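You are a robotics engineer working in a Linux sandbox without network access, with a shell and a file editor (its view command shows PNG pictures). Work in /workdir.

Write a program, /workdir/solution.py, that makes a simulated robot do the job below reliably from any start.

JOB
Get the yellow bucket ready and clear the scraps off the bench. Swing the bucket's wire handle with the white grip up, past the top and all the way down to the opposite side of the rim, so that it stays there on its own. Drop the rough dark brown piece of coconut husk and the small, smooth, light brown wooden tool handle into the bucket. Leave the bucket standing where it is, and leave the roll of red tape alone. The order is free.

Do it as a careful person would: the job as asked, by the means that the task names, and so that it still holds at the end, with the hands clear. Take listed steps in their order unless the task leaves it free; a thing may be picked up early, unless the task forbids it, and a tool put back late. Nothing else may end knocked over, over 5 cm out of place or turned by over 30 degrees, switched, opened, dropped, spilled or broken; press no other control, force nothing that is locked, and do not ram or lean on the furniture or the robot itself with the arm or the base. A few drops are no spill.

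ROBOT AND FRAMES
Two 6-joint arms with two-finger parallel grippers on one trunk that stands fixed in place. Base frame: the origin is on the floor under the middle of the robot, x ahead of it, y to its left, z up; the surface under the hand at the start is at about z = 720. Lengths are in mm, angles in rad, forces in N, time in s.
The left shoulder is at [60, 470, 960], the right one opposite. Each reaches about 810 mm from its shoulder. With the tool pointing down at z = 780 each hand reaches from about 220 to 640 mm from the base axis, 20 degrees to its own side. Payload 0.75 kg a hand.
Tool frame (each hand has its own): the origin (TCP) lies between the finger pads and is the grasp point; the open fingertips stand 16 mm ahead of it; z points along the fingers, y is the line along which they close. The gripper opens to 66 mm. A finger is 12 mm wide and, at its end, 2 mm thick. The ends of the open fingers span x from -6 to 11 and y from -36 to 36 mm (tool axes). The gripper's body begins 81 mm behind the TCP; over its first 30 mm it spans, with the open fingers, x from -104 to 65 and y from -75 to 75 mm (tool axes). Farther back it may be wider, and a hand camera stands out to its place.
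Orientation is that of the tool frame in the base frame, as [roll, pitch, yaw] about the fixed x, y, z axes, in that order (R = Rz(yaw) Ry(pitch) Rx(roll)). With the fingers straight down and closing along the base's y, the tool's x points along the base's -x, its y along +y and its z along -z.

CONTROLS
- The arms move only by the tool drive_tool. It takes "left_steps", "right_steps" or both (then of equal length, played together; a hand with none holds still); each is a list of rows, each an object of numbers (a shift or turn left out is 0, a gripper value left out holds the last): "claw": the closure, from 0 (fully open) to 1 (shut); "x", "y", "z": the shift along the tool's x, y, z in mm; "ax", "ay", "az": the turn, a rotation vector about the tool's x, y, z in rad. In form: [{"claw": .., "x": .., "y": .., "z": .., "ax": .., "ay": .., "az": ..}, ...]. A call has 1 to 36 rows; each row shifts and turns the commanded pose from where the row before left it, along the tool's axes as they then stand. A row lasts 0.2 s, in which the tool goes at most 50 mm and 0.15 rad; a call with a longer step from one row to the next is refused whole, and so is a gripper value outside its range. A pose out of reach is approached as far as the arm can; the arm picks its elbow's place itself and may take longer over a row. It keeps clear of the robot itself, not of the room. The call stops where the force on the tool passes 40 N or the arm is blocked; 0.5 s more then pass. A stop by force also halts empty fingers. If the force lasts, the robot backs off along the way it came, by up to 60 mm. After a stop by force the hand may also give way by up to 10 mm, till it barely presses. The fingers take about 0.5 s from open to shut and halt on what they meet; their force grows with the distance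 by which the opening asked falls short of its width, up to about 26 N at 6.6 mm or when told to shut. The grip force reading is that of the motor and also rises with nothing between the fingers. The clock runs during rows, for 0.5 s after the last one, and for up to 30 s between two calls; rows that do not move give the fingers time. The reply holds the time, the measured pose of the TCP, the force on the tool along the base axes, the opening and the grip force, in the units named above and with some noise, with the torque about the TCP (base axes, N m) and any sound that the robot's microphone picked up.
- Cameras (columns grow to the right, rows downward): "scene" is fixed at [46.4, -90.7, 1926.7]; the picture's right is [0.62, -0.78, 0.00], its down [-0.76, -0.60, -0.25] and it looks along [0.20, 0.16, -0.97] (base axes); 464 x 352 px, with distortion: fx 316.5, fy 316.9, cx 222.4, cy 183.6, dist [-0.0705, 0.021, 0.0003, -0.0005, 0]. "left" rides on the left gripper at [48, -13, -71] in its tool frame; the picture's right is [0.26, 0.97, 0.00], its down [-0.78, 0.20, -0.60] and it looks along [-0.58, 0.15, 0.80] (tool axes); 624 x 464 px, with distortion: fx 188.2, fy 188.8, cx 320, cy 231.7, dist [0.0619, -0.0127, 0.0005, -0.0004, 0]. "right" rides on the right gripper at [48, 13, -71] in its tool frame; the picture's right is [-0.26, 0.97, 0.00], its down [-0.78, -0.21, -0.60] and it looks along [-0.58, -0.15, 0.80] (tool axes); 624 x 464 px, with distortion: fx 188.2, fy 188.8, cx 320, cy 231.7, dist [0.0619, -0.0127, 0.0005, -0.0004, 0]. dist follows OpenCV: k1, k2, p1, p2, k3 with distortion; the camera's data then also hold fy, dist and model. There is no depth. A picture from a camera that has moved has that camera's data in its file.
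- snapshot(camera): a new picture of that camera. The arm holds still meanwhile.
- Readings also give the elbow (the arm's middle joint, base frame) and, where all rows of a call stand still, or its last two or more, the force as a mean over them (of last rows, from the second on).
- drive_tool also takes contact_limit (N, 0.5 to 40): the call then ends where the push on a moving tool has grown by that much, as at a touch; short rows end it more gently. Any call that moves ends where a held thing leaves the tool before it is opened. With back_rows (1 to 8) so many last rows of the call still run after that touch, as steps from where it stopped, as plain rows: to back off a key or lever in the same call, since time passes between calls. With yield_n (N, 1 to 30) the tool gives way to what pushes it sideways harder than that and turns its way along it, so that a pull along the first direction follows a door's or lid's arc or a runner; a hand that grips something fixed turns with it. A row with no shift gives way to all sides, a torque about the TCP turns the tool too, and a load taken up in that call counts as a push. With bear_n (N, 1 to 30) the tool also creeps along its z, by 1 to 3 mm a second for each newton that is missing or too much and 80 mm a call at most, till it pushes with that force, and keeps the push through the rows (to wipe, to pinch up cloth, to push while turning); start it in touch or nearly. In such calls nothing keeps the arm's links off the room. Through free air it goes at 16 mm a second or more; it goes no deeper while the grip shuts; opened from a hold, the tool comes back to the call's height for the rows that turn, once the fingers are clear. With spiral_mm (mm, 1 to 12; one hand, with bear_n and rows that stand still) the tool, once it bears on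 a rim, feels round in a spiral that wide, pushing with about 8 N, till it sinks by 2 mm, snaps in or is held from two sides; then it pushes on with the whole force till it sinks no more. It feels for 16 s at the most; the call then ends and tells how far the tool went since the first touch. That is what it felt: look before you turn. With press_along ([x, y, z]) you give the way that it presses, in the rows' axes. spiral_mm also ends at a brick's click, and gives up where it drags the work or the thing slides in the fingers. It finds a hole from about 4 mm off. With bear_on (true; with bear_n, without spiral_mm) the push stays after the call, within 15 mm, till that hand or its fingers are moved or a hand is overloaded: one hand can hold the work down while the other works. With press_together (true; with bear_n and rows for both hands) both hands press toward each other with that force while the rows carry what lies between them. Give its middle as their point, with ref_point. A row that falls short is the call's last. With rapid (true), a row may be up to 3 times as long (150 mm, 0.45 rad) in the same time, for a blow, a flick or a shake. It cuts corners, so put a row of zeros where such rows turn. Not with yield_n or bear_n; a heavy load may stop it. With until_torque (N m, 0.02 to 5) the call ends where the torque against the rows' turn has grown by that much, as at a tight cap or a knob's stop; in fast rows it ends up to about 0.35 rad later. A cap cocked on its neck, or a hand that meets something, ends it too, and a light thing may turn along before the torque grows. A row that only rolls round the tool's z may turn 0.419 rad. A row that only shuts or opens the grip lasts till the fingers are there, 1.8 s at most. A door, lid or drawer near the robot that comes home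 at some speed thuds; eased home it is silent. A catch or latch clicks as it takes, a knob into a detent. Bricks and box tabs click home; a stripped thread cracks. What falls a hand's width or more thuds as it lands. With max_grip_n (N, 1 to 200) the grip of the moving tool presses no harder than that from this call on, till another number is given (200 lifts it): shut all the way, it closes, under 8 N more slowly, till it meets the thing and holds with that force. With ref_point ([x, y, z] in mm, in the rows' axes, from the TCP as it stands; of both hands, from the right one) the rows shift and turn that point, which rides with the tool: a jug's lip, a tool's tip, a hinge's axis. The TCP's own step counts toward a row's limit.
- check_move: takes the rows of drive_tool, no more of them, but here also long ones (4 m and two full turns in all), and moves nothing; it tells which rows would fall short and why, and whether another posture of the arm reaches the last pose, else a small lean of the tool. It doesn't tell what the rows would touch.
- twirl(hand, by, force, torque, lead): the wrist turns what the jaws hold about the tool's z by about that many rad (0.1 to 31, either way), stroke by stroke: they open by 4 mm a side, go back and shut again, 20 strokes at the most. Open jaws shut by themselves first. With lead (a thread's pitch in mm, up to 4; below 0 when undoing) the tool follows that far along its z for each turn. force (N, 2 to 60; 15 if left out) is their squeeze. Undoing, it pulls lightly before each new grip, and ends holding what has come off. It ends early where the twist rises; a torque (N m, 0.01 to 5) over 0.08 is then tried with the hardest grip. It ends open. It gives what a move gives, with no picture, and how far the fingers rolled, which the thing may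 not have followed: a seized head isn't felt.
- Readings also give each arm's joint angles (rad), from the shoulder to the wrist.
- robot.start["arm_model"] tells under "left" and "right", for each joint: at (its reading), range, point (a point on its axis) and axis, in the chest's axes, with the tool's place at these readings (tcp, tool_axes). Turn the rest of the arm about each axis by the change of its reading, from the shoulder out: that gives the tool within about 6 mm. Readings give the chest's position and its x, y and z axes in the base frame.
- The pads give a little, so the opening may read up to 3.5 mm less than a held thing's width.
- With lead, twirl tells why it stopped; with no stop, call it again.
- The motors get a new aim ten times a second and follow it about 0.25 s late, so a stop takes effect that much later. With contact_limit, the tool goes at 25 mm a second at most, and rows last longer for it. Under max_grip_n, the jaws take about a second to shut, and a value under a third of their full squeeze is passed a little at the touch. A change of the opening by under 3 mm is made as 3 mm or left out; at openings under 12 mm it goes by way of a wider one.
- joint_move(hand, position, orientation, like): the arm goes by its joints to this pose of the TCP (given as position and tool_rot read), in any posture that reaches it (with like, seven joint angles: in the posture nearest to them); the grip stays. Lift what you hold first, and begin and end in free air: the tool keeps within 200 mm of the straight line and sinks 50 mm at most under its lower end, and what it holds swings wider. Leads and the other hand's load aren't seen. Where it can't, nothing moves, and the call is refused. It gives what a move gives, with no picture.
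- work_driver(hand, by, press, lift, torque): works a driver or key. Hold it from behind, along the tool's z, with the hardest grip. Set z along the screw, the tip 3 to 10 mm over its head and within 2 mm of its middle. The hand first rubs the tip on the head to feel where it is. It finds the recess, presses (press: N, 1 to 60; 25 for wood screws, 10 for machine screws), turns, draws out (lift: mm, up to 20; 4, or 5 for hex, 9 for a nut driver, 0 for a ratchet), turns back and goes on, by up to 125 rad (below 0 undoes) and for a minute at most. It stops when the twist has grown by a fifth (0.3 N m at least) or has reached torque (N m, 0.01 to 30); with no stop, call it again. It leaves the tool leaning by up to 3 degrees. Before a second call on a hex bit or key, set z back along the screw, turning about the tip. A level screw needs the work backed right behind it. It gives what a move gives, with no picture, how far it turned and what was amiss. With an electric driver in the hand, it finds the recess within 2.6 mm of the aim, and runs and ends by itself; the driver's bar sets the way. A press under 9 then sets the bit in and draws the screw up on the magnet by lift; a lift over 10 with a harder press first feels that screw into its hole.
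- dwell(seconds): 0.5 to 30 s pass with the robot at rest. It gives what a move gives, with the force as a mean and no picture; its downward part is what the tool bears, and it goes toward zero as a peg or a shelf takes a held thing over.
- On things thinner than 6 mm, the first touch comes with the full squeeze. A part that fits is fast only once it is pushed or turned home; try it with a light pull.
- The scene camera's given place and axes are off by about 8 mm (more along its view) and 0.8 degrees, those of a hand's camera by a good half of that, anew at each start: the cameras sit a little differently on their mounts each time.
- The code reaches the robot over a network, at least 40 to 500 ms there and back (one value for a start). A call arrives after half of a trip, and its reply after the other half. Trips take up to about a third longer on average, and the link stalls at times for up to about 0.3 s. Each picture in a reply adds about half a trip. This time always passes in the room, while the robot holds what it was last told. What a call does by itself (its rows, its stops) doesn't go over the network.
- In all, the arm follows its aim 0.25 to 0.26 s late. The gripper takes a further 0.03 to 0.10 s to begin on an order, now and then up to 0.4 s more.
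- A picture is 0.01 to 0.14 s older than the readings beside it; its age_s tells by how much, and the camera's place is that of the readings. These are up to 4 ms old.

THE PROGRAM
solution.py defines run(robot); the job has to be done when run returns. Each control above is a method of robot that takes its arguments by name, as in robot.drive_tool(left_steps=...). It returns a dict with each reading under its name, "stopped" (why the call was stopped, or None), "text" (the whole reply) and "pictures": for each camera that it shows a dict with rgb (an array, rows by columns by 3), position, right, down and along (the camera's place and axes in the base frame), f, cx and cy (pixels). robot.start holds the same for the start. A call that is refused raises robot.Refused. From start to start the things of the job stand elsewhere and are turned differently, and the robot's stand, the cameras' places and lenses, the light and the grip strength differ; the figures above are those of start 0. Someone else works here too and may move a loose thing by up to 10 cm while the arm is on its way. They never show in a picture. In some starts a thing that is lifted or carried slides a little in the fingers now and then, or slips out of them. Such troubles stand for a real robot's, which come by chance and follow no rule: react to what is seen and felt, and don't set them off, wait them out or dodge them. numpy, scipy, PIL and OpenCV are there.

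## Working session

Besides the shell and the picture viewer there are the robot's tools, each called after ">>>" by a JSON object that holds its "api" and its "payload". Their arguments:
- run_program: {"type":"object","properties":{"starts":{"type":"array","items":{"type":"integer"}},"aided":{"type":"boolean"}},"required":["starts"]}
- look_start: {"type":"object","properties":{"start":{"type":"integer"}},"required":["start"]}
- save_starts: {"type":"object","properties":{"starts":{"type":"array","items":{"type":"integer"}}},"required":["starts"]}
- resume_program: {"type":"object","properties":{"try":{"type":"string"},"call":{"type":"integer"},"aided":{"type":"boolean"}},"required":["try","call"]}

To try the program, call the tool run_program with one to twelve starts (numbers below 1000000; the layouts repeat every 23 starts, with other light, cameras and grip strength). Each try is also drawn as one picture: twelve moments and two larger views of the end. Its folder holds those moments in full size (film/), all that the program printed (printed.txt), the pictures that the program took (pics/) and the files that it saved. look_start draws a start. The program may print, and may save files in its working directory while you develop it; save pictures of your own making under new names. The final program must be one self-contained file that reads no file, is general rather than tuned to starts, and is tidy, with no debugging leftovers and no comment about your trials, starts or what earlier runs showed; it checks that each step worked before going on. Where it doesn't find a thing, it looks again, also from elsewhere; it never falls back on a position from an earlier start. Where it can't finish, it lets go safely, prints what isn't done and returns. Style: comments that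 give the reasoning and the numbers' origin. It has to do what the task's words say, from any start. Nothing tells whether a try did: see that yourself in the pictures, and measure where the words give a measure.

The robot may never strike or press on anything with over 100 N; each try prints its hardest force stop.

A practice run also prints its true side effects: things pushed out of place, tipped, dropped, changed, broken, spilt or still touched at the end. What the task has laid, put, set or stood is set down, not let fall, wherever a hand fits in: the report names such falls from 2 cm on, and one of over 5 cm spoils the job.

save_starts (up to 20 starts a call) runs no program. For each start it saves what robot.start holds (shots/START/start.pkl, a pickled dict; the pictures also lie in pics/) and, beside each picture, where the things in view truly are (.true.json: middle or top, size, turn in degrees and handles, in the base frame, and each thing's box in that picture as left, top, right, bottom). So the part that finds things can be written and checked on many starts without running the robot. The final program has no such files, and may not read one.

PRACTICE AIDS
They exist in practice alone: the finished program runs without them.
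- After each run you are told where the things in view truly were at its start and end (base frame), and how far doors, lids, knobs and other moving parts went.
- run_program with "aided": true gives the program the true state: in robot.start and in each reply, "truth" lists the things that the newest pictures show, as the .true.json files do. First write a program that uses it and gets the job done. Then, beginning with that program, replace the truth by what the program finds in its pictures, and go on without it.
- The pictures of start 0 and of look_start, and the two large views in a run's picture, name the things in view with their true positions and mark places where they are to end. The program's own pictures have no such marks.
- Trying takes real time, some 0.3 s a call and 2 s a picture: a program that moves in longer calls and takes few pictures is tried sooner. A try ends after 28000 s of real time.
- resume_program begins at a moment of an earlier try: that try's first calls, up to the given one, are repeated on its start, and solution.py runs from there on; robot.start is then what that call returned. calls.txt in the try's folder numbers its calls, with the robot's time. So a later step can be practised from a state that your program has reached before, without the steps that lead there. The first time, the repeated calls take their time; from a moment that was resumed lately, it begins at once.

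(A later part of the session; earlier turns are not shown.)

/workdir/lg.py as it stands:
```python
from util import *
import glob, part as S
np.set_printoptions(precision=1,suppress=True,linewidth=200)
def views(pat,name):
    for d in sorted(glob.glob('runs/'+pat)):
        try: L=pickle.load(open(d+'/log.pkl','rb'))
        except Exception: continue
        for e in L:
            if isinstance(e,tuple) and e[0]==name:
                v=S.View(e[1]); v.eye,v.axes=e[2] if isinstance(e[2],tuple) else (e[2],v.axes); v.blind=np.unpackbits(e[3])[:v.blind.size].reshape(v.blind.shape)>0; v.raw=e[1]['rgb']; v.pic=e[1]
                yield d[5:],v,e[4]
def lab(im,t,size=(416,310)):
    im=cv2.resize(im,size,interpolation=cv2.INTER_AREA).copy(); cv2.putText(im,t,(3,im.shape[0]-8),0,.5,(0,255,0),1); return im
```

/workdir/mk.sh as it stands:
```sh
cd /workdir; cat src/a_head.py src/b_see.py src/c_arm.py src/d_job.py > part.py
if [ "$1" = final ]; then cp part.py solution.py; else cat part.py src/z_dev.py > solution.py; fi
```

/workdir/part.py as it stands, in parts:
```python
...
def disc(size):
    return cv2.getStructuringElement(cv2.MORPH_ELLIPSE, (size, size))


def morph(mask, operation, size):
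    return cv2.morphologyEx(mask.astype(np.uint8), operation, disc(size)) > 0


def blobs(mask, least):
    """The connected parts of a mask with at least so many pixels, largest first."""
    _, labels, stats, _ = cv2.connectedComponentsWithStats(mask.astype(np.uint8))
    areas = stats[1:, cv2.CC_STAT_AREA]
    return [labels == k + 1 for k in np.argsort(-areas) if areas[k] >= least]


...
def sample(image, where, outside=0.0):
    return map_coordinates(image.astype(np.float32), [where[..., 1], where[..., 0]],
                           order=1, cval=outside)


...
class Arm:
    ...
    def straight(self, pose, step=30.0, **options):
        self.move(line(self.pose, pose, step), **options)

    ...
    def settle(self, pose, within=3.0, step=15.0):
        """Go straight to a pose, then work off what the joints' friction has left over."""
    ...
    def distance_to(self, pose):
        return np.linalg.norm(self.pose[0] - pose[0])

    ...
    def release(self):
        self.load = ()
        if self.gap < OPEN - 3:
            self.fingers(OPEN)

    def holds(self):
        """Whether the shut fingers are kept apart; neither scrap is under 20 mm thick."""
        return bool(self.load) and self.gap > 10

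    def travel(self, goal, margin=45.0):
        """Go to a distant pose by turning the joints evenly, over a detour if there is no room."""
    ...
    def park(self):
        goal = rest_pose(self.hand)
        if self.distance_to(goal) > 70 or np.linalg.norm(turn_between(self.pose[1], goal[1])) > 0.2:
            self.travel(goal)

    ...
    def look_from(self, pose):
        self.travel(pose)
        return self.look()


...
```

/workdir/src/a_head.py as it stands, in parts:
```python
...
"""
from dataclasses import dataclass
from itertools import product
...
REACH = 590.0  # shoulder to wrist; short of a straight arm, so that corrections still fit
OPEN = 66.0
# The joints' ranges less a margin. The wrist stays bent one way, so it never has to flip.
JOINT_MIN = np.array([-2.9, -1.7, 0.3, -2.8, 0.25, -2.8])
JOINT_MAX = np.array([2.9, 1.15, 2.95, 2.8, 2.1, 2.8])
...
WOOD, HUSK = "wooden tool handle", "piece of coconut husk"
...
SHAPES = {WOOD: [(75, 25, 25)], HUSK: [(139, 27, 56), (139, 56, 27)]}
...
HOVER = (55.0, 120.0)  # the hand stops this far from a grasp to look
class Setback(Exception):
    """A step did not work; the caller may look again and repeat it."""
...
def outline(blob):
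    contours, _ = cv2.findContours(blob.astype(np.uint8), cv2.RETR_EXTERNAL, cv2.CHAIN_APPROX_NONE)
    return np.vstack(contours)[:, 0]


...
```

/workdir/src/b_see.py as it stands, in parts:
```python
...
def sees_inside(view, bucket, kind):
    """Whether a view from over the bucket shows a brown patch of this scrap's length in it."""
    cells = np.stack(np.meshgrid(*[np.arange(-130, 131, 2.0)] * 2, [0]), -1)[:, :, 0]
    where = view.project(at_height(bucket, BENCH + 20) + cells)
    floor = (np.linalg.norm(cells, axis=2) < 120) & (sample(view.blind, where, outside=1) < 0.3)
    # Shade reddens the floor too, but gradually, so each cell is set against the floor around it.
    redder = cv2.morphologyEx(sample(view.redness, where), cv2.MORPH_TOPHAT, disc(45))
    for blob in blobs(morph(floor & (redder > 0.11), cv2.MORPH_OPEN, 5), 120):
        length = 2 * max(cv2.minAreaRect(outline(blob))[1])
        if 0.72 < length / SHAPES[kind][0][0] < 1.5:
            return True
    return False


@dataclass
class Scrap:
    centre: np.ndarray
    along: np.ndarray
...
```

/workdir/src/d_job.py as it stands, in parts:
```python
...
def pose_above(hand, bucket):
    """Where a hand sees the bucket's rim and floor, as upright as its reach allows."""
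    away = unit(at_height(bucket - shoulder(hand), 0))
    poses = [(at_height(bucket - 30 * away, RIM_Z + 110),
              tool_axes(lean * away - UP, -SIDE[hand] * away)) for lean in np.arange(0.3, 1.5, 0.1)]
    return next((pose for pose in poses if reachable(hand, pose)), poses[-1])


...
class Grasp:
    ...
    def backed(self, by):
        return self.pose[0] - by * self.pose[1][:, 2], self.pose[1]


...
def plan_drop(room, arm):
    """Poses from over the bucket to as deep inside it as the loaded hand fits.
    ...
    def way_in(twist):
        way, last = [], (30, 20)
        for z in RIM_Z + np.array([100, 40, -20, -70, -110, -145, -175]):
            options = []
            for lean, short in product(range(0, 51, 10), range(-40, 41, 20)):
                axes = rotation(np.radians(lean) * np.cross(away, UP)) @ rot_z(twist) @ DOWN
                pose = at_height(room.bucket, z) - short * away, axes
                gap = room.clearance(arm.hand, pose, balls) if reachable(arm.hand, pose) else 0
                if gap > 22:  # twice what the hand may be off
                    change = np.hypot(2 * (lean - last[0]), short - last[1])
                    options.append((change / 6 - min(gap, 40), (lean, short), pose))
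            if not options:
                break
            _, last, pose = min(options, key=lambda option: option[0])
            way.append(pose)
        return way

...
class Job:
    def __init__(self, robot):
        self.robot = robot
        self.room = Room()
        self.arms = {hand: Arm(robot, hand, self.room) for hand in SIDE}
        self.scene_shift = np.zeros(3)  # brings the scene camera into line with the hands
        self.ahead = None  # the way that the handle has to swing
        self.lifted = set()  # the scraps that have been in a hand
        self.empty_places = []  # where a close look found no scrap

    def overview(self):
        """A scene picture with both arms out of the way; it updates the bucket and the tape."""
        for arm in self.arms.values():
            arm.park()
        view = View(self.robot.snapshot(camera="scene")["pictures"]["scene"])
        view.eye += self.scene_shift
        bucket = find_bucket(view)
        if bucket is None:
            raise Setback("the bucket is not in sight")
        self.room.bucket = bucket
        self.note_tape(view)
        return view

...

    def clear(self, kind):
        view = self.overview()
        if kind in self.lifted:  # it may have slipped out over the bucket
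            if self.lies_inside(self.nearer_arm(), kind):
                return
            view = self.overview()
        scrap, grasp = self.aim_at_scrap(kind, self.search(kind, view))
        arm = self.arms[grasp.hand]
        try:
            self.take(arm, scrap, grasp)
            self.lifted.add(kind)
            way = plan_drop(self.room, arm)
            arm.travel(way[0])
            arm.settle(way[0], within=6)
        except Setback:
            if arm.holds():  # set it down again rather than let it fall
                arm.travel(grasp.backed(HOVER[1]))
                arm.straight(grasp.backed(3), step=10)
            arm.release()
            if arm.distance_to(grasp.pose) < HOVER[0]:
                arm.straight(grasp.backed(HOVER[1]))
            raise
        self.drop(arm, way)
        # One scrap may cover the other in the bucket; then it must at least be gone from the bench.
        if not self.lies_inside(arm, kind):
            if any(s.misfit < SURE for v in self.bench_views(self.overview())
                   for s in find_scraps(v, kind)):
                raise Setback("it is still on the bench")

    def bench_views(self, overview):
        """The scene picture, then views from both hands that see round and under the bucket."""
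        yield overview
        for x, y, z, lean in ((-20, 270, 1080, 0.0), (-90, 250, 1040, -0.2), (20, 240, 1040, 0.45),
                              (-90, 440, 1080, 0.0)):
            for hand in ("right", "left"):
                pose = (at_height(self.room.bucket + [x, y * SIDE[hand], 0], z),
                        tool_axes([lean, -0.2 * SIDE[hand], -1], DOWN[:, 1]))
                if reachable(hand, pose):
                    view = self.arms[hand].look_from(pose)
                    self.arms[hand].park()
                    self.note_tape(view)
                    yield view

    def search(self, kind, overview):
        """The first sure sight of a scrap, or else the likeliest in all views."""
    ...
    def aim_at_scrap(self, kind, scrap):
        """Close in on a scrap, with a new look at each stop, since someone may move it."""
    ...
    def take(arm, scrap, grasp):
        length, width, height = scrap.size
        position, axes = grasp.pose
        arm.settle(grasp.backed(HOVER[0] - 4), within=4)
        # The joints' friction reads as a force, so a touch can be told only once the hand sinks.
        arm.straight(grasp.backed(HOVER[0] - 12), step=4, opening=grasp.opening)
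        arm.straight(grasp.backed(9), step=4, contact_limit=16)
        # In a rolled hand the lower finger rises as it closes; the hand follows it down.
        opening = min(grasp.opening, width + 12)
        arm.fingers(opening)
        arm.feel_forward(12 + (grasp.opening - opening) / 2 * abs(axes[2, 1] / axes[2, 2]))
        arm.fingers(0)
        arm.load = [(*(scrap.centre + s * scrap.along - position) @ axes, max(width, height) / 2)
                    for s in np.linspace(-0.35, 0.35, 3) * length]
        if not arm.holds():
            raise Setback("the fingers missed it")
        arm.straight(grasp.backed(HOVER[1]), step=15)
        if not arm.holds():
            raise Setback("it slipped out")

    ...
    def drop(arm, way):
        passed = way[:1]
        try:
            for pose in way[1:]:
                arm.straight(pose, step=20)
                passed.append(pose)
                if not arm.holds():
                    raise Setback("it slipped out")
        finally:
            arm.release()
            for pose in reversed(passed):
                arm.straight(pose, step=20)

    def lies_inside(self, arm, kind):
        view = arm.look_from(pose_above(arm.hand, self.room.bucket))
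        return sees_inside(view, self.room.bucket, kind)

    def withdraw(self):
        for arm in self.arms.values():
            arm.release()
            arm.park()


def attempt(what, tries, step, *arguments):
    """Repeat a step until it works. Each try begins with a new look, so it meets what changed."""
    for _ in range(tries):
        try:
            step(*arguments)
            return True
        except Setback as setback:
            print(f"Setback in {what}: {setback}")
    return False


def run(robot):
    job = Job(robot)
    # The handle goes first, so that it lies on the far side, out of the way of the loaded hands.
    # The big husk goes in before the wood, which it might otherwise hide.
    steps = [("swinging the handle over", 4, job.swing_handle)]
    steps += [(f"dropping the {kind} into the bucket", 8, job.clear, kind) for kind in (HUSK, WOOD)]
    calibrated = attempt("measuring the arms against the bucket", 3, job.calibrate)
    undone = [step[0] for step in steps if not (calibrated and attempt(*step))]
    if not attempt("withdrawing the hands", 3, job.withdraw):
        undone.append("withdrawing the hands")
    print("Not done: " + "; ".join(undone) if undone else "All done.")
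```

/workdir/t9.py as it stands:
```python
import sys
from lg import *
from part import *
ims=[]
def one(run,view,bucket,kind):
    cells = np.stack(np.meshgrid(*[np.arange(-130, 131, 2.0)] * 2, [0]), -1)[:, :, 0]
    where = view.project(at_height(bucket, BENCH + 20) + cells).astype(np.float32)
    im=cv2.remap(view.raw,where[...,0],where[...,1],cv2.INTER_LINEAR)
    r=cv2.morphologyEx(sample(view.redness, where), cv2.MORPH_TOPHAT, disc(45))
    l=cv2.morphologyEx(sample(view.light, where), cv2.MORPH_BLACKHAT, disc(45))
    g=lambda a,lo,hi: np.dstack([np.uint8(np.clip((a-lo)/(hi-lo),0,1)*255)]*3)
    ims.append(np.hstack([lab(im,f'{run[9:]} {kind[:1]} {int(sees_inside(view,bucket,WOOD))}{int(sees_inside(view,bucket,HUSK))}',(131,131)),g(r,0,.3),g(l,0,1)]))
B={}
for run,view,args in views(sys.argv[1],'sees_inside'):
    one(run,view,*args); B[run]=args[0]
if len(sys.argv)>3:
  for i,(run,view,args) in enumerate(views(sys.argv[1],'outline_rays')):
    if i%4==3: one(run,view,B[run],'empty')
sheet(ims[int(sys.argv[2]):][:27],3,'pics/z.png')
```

View /workdir/pics/z.png

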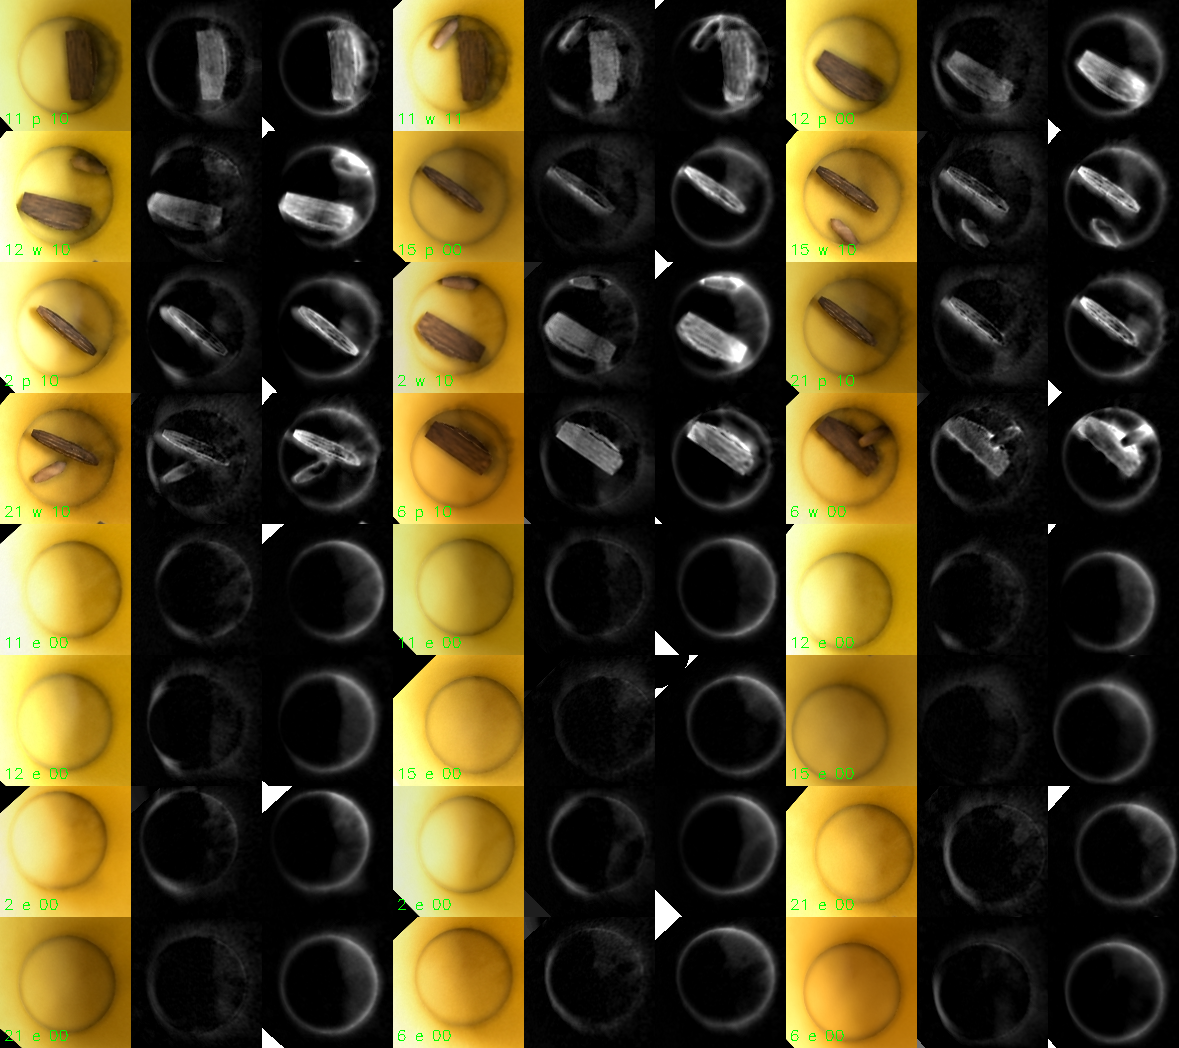

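```bash
cd /workdir && python - <<'E'
def rep(f,a,b):
    s=open(f).read(); assert s.count(a)==1,(f,a,s.count(a)); open(f,'w').write(s.replace(a,b))
rep('src/b_see.py','''    # Shade reddens the floor too, but gradually, so each cell is set against the floor around it.
    redder = cv2.morphologyEx(sample(view.redness, where), cv2.MORPH_TOPHAT, disc(45))
    for blob in blobs(morph(floor & (redder > 0.11), cv2.MORPH_OPEN, 5), 120):
''','''    # In light or shade, a scrap has under half as much green over blue as the floor around it.
    colour = sample(view.rgb[..., 1] - view.rgb[..., 2], where)
    dull = colour < 0.62 * cv2.morphologyEx(colour, cv2.MORPH_CLOSE, disc(45))
    dull &= floor & (sample(view.rgb[..., 1], where) < 225)  # glare is dull too
    for blob in blobs(morph(dull, cv2.MORPH_OPEN, 7), 120):
''')
rep('t9.py',"r=cv2.morphologyEx(sample(view.redness, where), cv2.MORPH_TOPHAT, disc(45))","c=sample(view.rgb[..., 1] - view.rgb[..., 2], where); r=(1-c/np.maximum(cv2.morphologyEx(c, cv2.MORPH_CLOSE, disc(45)),1))*.3/.76")
rep('t9.py',"l=cv2.morphologyEx(sample(view.light, where), cv2.MORPH_BLACKHAT, disc(45))","l=morph(r>.15,cv2.MORPH_OPEN,7)*1.")
E
sh mk.sh; python t9.py '013*' 0 e
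```

```text
(no output)
```

View /workdir/pics/z.png

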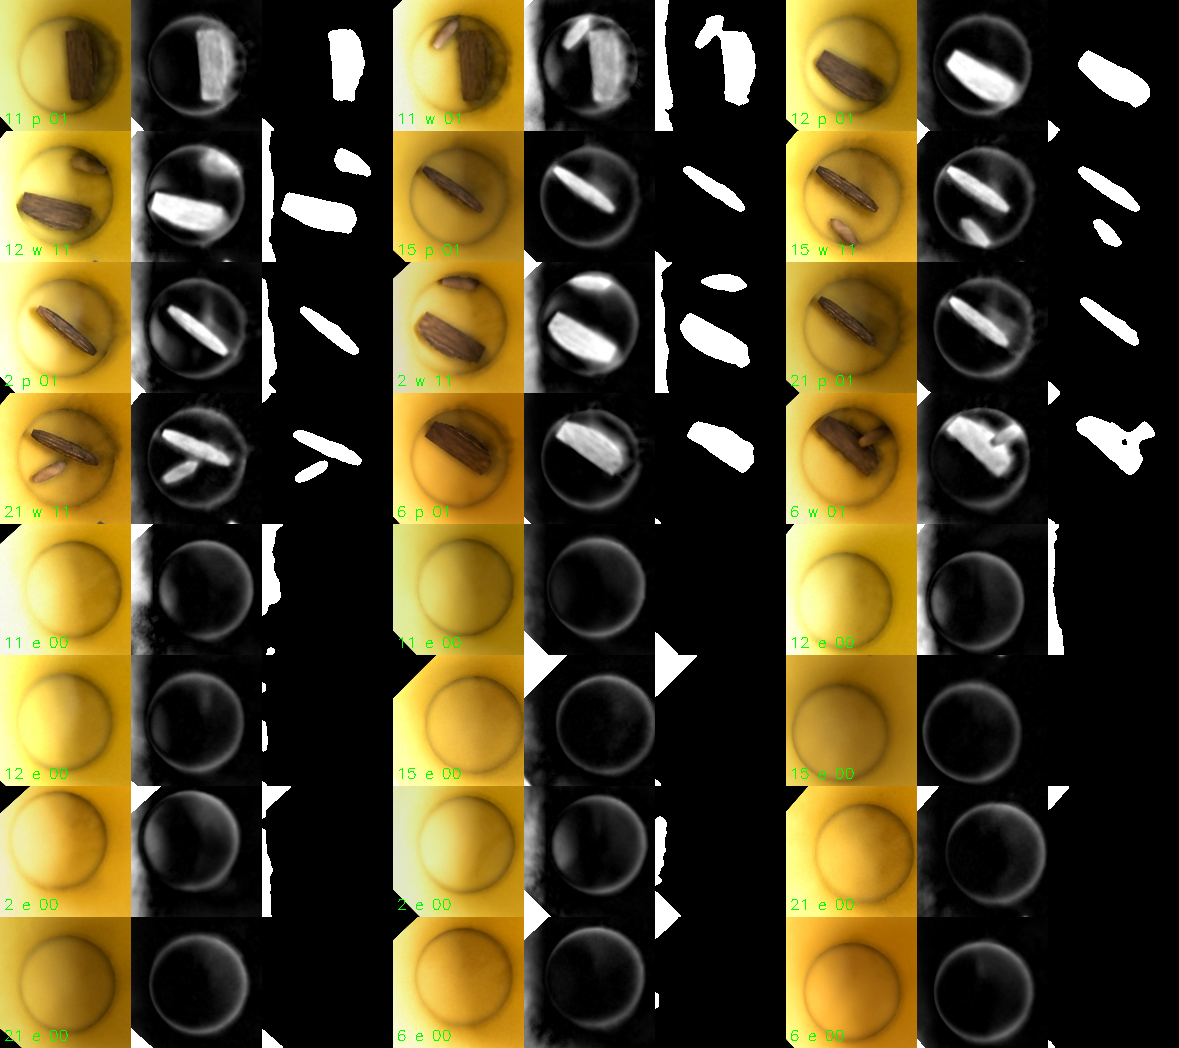

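```bash
cd /workdir && python - <<'E'
def rep(f,a,b):
    s=open(f).read(); assert s.count(a)==1,(f,a,s.count(a)); open(f,'w').write(s.replace(a,b))
def cut(f,a,b,new):
    s=open(f).read(); i=s.index(a); j=s.index(b,i); open(f,'w').write(s[:i]+new+s[j:])
cut('src/b_see.py','    for blob in blobs(morph(dull,','\n\n@dataclass','''    return any(2 * max(cv2.minAreaRect(outline(blob))[1]) > SHAPES[kind][0][0] - 25
               for blob in blobs(morph(dull, cv2.MORPH_OPEN, 7), 120))
''')
rep('src/b_see.py',"shows a brown patch of this scrap's length in it","shows a brown patch in it as long as this scrap")
rep('src/b_see.py',"has under half as much green","has about half as much green")
J='src/d_job.py'
cut(J,'    def clear(self, kind):','    def bench_views','''    def clear(self, kind):
        view = self.overview()
        # A scrap that has been in a hand may have slipped out over the bucket.
        if kind in self.lifted and any(self.lies_inside(arm, kind) for arm in self.arms.values()):
            return
        scrap, self.grasp = self.aim_at_scrap(kind, self.search(kind, view))
        arm = self.arms[self.grasp.hand]
        self.take(arm, scrap, self.grasp)
        self.lifted.add(kind)
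        self.drop(arm, plan_drop(self.room, arm))
        if not self.lies_inside(arm, kind):
            raise Setback("it is not seen in the bucket")

''')
rep(J,'''        passed = way[:1]
''','''        arm.travel(way[0])
        arm.settle(way[0], within=8)
        passed = way[:1]
''')
rep(J,'''            for pose in reversed(passed):
''','''            for pose in reversed(passed[:len(way) - 1]):
''')
cut(J,'    def lies_inside','\n\ndef attempt','''    def lies_inside(self, arm, kind):
        view = arm.look_from(pose_above(arm.hand, self.room.bucket))
        arm.park()
        return sees_inside(view, self.room.bucket, kind)
''')
rep(J,'''    def overview(self):
        """A scene picture with both arms out of the way; it updates the bucket and the tape."""
        for arm in self.arms.values():
            arm.park()
''','''    def withdraw(self):
        """Park both arms. A scrap that is still in a hand is first set down where it was taken."""
        if self.grasp is not None:
            arm, over = self.arms[self.grasp.hand], self.grasp.backed(HOVER[1])
            if arm.holds():
                arm.travel(over)
                arm.straight(self.grasp.backed(HOVER[0]), step=10)
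                with suppress(Setback):  # a touch ends the way down
                    arm.straight(self.grasp.backed(3), step=4, contact_limit=TOUCH)
            arm.release()
            if arm.distance_to(self.grasp.pose) < HOVER[0]:
                arm.straight(over, step=15)
            self.grasp = None
        for arm in self.arms.values():
            arm.release()
            arm.park()

    def overview(self):
        """A scene picture with both arms out of the way; it updates the bucket and the tape."""
        self.withdraw()
''')
rep(J,'''        self.lifted = set()''','''        self.grasp = None  # where a hand has last gone down for a scrap
        self.lifted = set()''')
rep(J,"contact_limit=16","contact_limit=TOUCH")
rep(J,"    # The big husk goes in before the wood, which it might otherwise hide.","    # The short scrap goes in before the long one, so that each shows in the bucket by its length.")
rep(J,"for kind in (HUSK, WOOD)]","for kind in (WOOD, HUSK)]")
rep(J,"-110, -145, -175]","-110, -150]")
rep('src/a_head.py',"from dataclasses","from contextlib import suppress\nfrom dataclasses")
rep('src/a_head.py',"OPEN = 66.0\n","OPEN = 66.0\nTOUCH = 16.0  # N: more than the joints' friction changes by on a straight way\n")
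E
sh mk.sh; python -c "import solution"
```

```text
(no output)
```

>>> {"api": "run_program", "payload": {"starts": [23,24,25,26,27,28,29,30,31,32,33,34]}}

```text
start 23: the program ran to its end; ended at 221 s after 140 calls; force stops 0; side effects: none; picture: runs/014_start23/film.png
truly, at the start (base frame, mm): bucket handle middle [310.0, -38.0, 958.0], turned to 93.0 degrees (shut 93.0, open -93.0); piece of coconut husk middle [244.0, -290.0, 748.0], turned 111.0 degrees; bucket middle [442.0, -37.0, 852.0], turned -90.0 degrees; loose wooden handle middle [392.0, 145.0, 732.0], turned -90.0 degrees
truly, at the end (base frame, mm): bucket handle middle [574.0, -39.0, 958.0], turned to -93.0 degrees (shut 93.0, open -93.0); piece of coconut husk middle [414.0, -43.0, 737.0], turned -108.0 degrees; bucket middle [441.0, -38.0, 852.0], turned -90.0 degrees; loose wooden handle middle [495.0, -67.0, 736.0], turned -133.0 degrees; insulating tape middle [322.0, -437.0, 729.0], turned -90.0 degrees
truly, parts that move: bucket handle turns from 93 (shut) to -93 (open) degrees: 93 at the start, -93 to 93 on the way, -93 at the end; tape drawer slides from 0 (shut) to 260 (open) mm: 0 at the start, 0 to 0 on the way, 0 at the end; tool drawer slides from 0 (shut) to 260 (open) mm: 0 at the start, 0 to 0 on the way, 0 at the end
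All done.

start 24: the program ran to its end; ended at 263 s after 145 calls; force stops 0; side effects: none; picture: runs/014_start24/film.png
truly, at the start (base frame, mm): bucket handle middle [260.0, 12.0, 958.0], turned to 93.0 degrees (shut 93.0, open -93.0); piece of coconut husk middle [308.0, -209.0, 748.0], turned 123.0 degrees; bucket middle [392.0, 13.0, 852.0], turned -90.0 degrees; loose wooden handle middle [342.0, 195.0, 732.0], turned -90.0 degrees; insulating tape middle [272.0, -387.0, 729.0], turned -90.0 degrees
truly, at the end (base frame, mm): bucket handle middle [524.0, 13.0, 958.0], turned to -93.0 degrees (shut 93.0, open -93.0); piece of coconut husk middle [370.0, 11.0, 737.0], turned -140.0 degrees; bucket middle [391.0, 13.0, 852.0], turned -90.0 degrees; loose wooden handle middle [376.0, -63.0, 736.0], turned -5.0 degrees; insulating tape middle [272.0, -387.0, 729.0], turned -90.0 degrees
truly, parts that move: bucket handle turns from 93 (shut) to -93 (open) degrees: 93 at the start, -93 to 93 on the way, -93 at the end; tape drawer slides from 0 (shut) to 260 (open) mm: 0 at the start, 0 to 0 on the way, 0 at the end; tool drawer slides from 0 (shut) to 260 (open) mm: 0 at the start, 0 to 0 on the way, 0 at the end
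All done.

start 25: the program ran to its end; ended at 237 s after 152 calls; force stops 0; side effects: none; picture: runs/014_start25/film.png
truly, at the start (base frame, mm): bucket handle middle [260.0, 12.0, 958.0], turned to 93.0 degrees (shut 93.0, open -93.0); piece of coconut husk middle [408.0, -339.0, 748.0], turned 99.0 degrees; bucket middle [392.0, 13.0, 852.0], turned -90.0 degrees; loose wooden handle middle [342.0, 195.0, 732.0], turned -90.0 degrees; insulating tape middle [272.0, -387.0, 729.0], turned -90.0 degrees
truly, at the end (base frame, mm): bucket handle middle [524.0, 13.0, 958.0], turned to -93.0 degrees (shut 93.0, open -93.0); piece of coconut husk middle [429.0, 1.0, 737.0], turned -110.0 degrees; bucket middle [391.0, 12.0, 852.0], turned -90.0 degrees; loose wooden handle middle [349.0, -33.0, 736.0], turned -18.0 degrees; insulating tape middle [272.0, -387.0, 729.0], turned -90.0 degrees
truly, parts that move: bucket handle turns from 93 (shut) to -93 (open) degrees: 93 at the start, -93 to 93 on the way, -93 at the end; tape drawer slides from 0 (shut) to 260 (open) mm: 0 at the start, 0 to 0 on the way, 0 at the end; tool drawer slides from 0 (shut) to 260 (open) mm: 0 at the start, 0 to 0 on the way, 0 at the end
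All done.

start 26: the program ran to its end; ended at 231 s after 141 calls; force stops 0; side effects: none; picture: runs/014_start26/film.png
truly, at the start (base frame, mm): bucket handle middle [260.0, 12.0, 958.0], turned to 93.0 degrees (shut 93.0, open -93.0); piece of coconut husk middle [379.0, -367.0, 748.0], turned 114.0 degrees; bucket middle [393.0, 12.0, 852.0], turned -90.0 degrees; loose wooden handle middle [343.0, 195.0, 732.0], turned -90.0 degrees
truly, at the end (base frame, mm): bucket handle middle [523.0, 14.0, 958.0], turned to -93.0 degrees (shut 93.0, open -93.0); piece of coconut husk middle [365.0, 14.0, 737.0], turned -164.0 degrees; bucket middle [390.0, 13.0, 852.0], turned -90.0 degrees; loose wooden handle middle [396.0, -65.0, 736.0], turned 16.0 degrees; insulating tape middle [272.0, -388.0, 729.0], turned -90.0 degrees
truly, parts that move: bucket handle turns from 93 (shut) to -93 (open) degrees: 93 at the start, -93 to 93 on the way, -93 at the end; tape drawer slides from 0 (shut) to 260 (open) mm: 0 at the start, 0 to 0 on the way, 0 at the end
All done.

start 27: the program ran to its end; ended at 204 s after 133 calls; force stops 0; side effects: none; picture: runs/014_start27/film.png
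truly, at the start (base frame, mm): bucket handle middle [310.0, 62.0, 958.0], turned to 93.0 degrees (shut 93.0, open -93.0); piece of coconut husk middle [454.0, -235.0, 748.0], turned 171.0 degrees; bucket middle [442.0, 63.0, 852.0], turned -90.0 degrees; loose wooden handle middle [392.0, 245.0, 732.0], turned -90.0 degrees; insulating tape middle [322.0, -337.0, 729.0], turned -90.0 degrees
truly, at the end (base frame, mm): bucket handle middle [573.0, 63.0, 958.0], turned to -93.0 degrees (shut 93.0, open -93.0); piece of coconut husk middle [463.0, 83.0, 752.0], turned 170.0 degrees; bucket middle [440.0, 63.0, 852.0], turned -90.0 degrees; loose wooden handle middle [454.0, 41.0, 736.0], turned -21.0 degrees; insulating tape middle [322.0, -337.0, 729.0], turned -90.0 degrees
truly, parts that move: bucket handle turns from 93 (shut) to -93 (open) degrees: 93 at the start, -93 to 93 on the way, -93 at the end; tape drawer slides from 0 (shut) to 260 (open) mm: 0 at the start, 0 to 0 on the way, 0 at the end; tool drawer slides from 0 (shut) to 260 (open) mm: 0 at the start, 0 to 0 on the way, 0 at the end
All done.

start 28: the program ran to its end; ended at 209 s after 139 calls; force stops 0; side effects: none; picture: runs/014_start28/film.png
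truly, at the start (base frame, mm): bucket handle middle [310.0, -38.0, 958.0], turned to 93.0 degrees (shut 93.0, open -93.0); piece of coconut husk middle [449.0, -414.0, 748.0], turned 127.0 degrees; bucket middle [442.0, -38.0, 852.0], turned -90.0 degrees; loose wooden handle middle [393.0, 145.0, 732.0], turned -90.0 degrees
truly, at the end (base frame, mm): bucket handle middle [574.0, -39.0, 958.0], turned to -93.0 degrees (shut 93.0, open -93.0); piece of coconut husk middle [429.0, -61.0, 737.0], turned 137.0 degrees; bucket middle [441.0, -38.0, 852.0], turned -90.0 degrees; loose wooden handle middle [433.0, 42.0, 736.0], turned -165.0 degrees; insulating tape middle [322.0, -438.0, 729.0], turned -90.0 degrees
truly, parts that move: bucket handle turns from 93 (shut) to -93 (open) degrees: 93 at the start, -93 to 93 on the way, -93 at the end; tape drawer slides from 0 (shut) to 260 (open) mm: 0 at the start, 0 to 0 on the way, 0 at the end; tool drawer slides from 0 (shut) to 260 (open) mm: 0 at the start, 0 to 0 on the way, 0 at the end
All done.

start 29: the program ran to its end; ended at 226 s after 149 calls; force stops 0; side effects: none; picture: runs/014_start29/film.png
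truly, at the start (base frame, mm): bucket handle middle [260.0, 12.0, 958.0], turned to 93.0 degrees (shut 93.0, open -93.0); piece of coconut husk middle [414.0, -198.0, 748.0], turned 41.0 degrees; bucket middle [392.0, 13.0, 852.0], turned -90.0 degrees; loose wooden handle middle [342.0, 195.0, 732.0], turned -90.0 degrees; insulating tape middle [272.0, -387.0, 729.0], turned -90.0 degrees
truly, at the end (base frame, mm): bucket handle middle [523.0, 13.0, 958.0], turned to -93.0 degrees (shut 93.0, open -93.0); piece of coconut husk middle [362.0, 52.0, 737.0], turned 37.0 degrees; bucket middle [391.0, 13.0, 852.0], turned -90.0 degrees; loose wooden handle middle [429.0, -18.0, 736.0], turned -51.0 degrees; insulating tape middle [272.0, -387.0, 729.0], turned -90.0 degrees
truly, parts that move: bucket handle turns from 93 (shut) to -93 (open) degrees: 93 at the start, -93 to 93 on the way, -93 at the end; tape drawer slides from 0 (shut) to 260 (open) mm: 0 at the start, 0 to 0 on the way, 0 at the end; tool drawer slides from 0 (shut) to 260 (open) mm: 0 at the start, 0 to 0 on the way, 0 at the end
All done.

start 30: the program ran to its end; ended at 254 s after 137 calls; force stops 0; side effects: none; picture: runs/014_start30/film.png
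truly, at the start (base frame, mm): bucket handle middle [260.0, -38.0, 958.0], turned to 93.0 degrees (shut 93.0, open -93.0); piece of coconut husk middle [392.0, -415.0, 748.0], turned -173.0 degrees; bucket middle [392.0, -37.0, 852.0], turned -90.0 degrees; loose wooden handle middle [342.0, 145.0, 732.0], turned -90.0 degrees
truly, at the end (base frame, mm): bucket handle middle [526.0, -37.0, 958.0], turned to -93.0 degrees (shut 93.0, open -93.0); piece of coconut husk middle [388.0, -43.0, 737.0], turned -123.0 degrees; bucket middle [394.0, -38.0, 852.0], turned -90.0 degrees; loose wooden handle middle [445.0, -74.0, 736.0], turned 147.0 degrees; insulating tape middle [272.0, -437.0, 729.0], turned -90.0 degrees
truly, parts that move: bucket handle turns from 93 (shut) to -93 (open) degrees: 93 at the start, -93 to 93 on the way, -93 at the end
All done.

start 31: the program ran to its end; ended at 244 s after 138 calls; force stops 0; side effects: none; picture: runs/014_start31/film.png
truly, at the start (base frame, mm): bucket handle middle [260.0, 12.0, 958.0], turned to 93.0 degrees (shut 93.0, open -93.0); piece of coconut husk middle [407.0, -328.0, 748.0], turned 2.0 degrees; bucket middle [392.0, 13.0, 852.0], turned -90.0 degrees; loose wooden handle middle [342.0, 195.0, 732.0], turned -90.0 degrees; insulating tape middle [272.0, -387.0, 729.0], turned -90.0 degrees
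truly, at the end (base frame, mm): bucket handle middle [523.0, 14.0, 958.0], turned to -93.0 degrees (shut 93.0, open -93.0); piece of coconut husk middle [419.0, -45.0, 749.0], turned 22.0 degrees; bucket middle [390.0, 13.0, 852.0], turned -90.0 degrees; loose wooden handle middle [370.0, -10.0, 736.0], turned -21.0 degrees; insulating tape middle [272.0, -387.0, 729.0], turned -90.0 degrees
truly, parts that move: bucket handle turns from 93 (shut) to -93 (open) degrees: 93 at the start, -93 to 93 on the way, -93 at the end; tape drawer slides from 0 (shut) to 260 (open) mm: 0 at the start, 0 to 0 on the way, 0 at the end
All done.

start 32: the program ran to its end; ended at 210 s after 135 calls; force stops 0; side effects: none; picture: runs/014_start32/film.png
truly, at the start (base frame, mm): bucket handle middle [260.0, 12.0, 958.0], turned to 93.0 degrees (shut 93.0, open -93.0); piece of coconut husk middle [314.0, -211.0, 748.0], turned -152.0 degrees; bucket middle [392.0, 13.0, 852.0], turned -90.0 degrees; loose wooden handle middle [342.0, 195.0, 732.0], turned -90.0 degrees; insulating tape middle [272.0, -387.0, 729.0], turned -90.0 degrees
truly, at the end (base frame, mm): bucket handle middle [523.0, 13.0, 958.0], turned to -93.0 degrees (shut 93.0, open -93.0); piece of coconut husk middle [380.0, 41.0, 737.0], turned -147.0 degrees; bucket middle [391.0, 13.0, 852.0], turned -90.0 degrees; loose wooden handle middle [442.0, -9.0, 736.0], turned -23.0 degrees; insulating tape middle [272.0, -387.0, 729.0], turned -90.0 degrees
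truly, parts that move: bucket handle turns from 93 (shut) to -93 (open) degrees: 93 at the start, -93 to 93 on the way, -93 at the end; tape drawer slides from 0 (shut) to 260 (open) mm: 0 at the start, 0 to 0 on the way, 0 at the end; tool drawer slides from 0 (shut) to 260 (open) mm: 0 at the start, 0 to 0 on the way, 0 at the end
All done.

start 33: the program ran to its end; ended at 234 s after 139 calls; force stops 0; side effects: none; picture: runs/014_start33/film.png
truly, at the start (base frame, mm): bucket handle middle [260.0, 12.0, 958.0], turned to 93.0 degrees (shut 93.0, open -93.0); piece of coconut husk middle [282.0, -220.0, 748.0], turned -150.0 degrees; bucket middle [392.0, 13.0, 852.0], turned -90.0 degrees; loose wooden handle middle [342.0, 195.0, 732.0], turned -90.0 degrees; insulating tape middle [272.0, -387.0, 729.0], turned -90.0 degrees
truly, at the end (base frame, mm): bucket handle middle [520.0, 16.0, 958.0], turned to -93.0 degrees (shut 93.0, open -93.0); piece of coconut husk middle [368.0, 45.0, 737.0], turned -150.0 degrees; bucket middle [387.0, 14.0, 852.0], turned -89.0 degrees; loose wooden handle middle [394.0, -33.0, 736.0], turned -6.0 degrees; insulating tape middle [272.0, -387.0, 729.0], turned -90.0 degrees
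truly, parts that move: bucket handle turns from 93 (shut) to -93 (open) degrees: 93 at the start, -93 to 93 on the way, -93 at the end; tape drawer slides from 0 (shut) to 260 (open) mm: 0 at the start, 0 to 0 on the way, 0 at the end; tool drawer slides from 0 (shut) to 260 (open) mm: 0 at the start, 0 to 0 on the way, 0 at the end
All done.

start 34: the program ran to its end; ended at 240 s after 138 calls; force stops 0; side effects: none; picture: runs/014_start34/film.png
truly, at the start (base frame, mm): bucket handle middle [260.0, 12.0, 958.0], turned to 93.0 degrees (shut 93.0, open -93.0); piece of coconut husk middle [358.0, -301.0, 748.0], turned -97.0 degrees; bucket middle [392.0, 13.0, 852.0], turned -90.0 degrees; loose wooden handle middle [342.0, 195.0, 732.0], turned -90.0 degrees; insulating tape middle [272.0, -387.0, 729.0], turned -90.0 degrees
truly, at the end (base frame, mm): bucket handle middle [525.0, 13.0, 958.0], turned to -93.0 degrees (shut 93.0, open -93.0); piece of coconut husk middle [349.0, 31.0, 737.0], turned -118.0 degrees; bucket middle [392.0, 13.0, 852.0], turned -90.0 degrees; loose wooden handle middle [383.0, -68.0, 736.0], turned -23.0 degrees; insulating tape middle [272.0, -387.0, 729.0], turned -90.0 degrees
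truly, parts that move: bucket handle turns from 93 (shut) to -93 (open) degrees: 93 at the start, -93 to 93 on the way, -93 at the end
All done.
```

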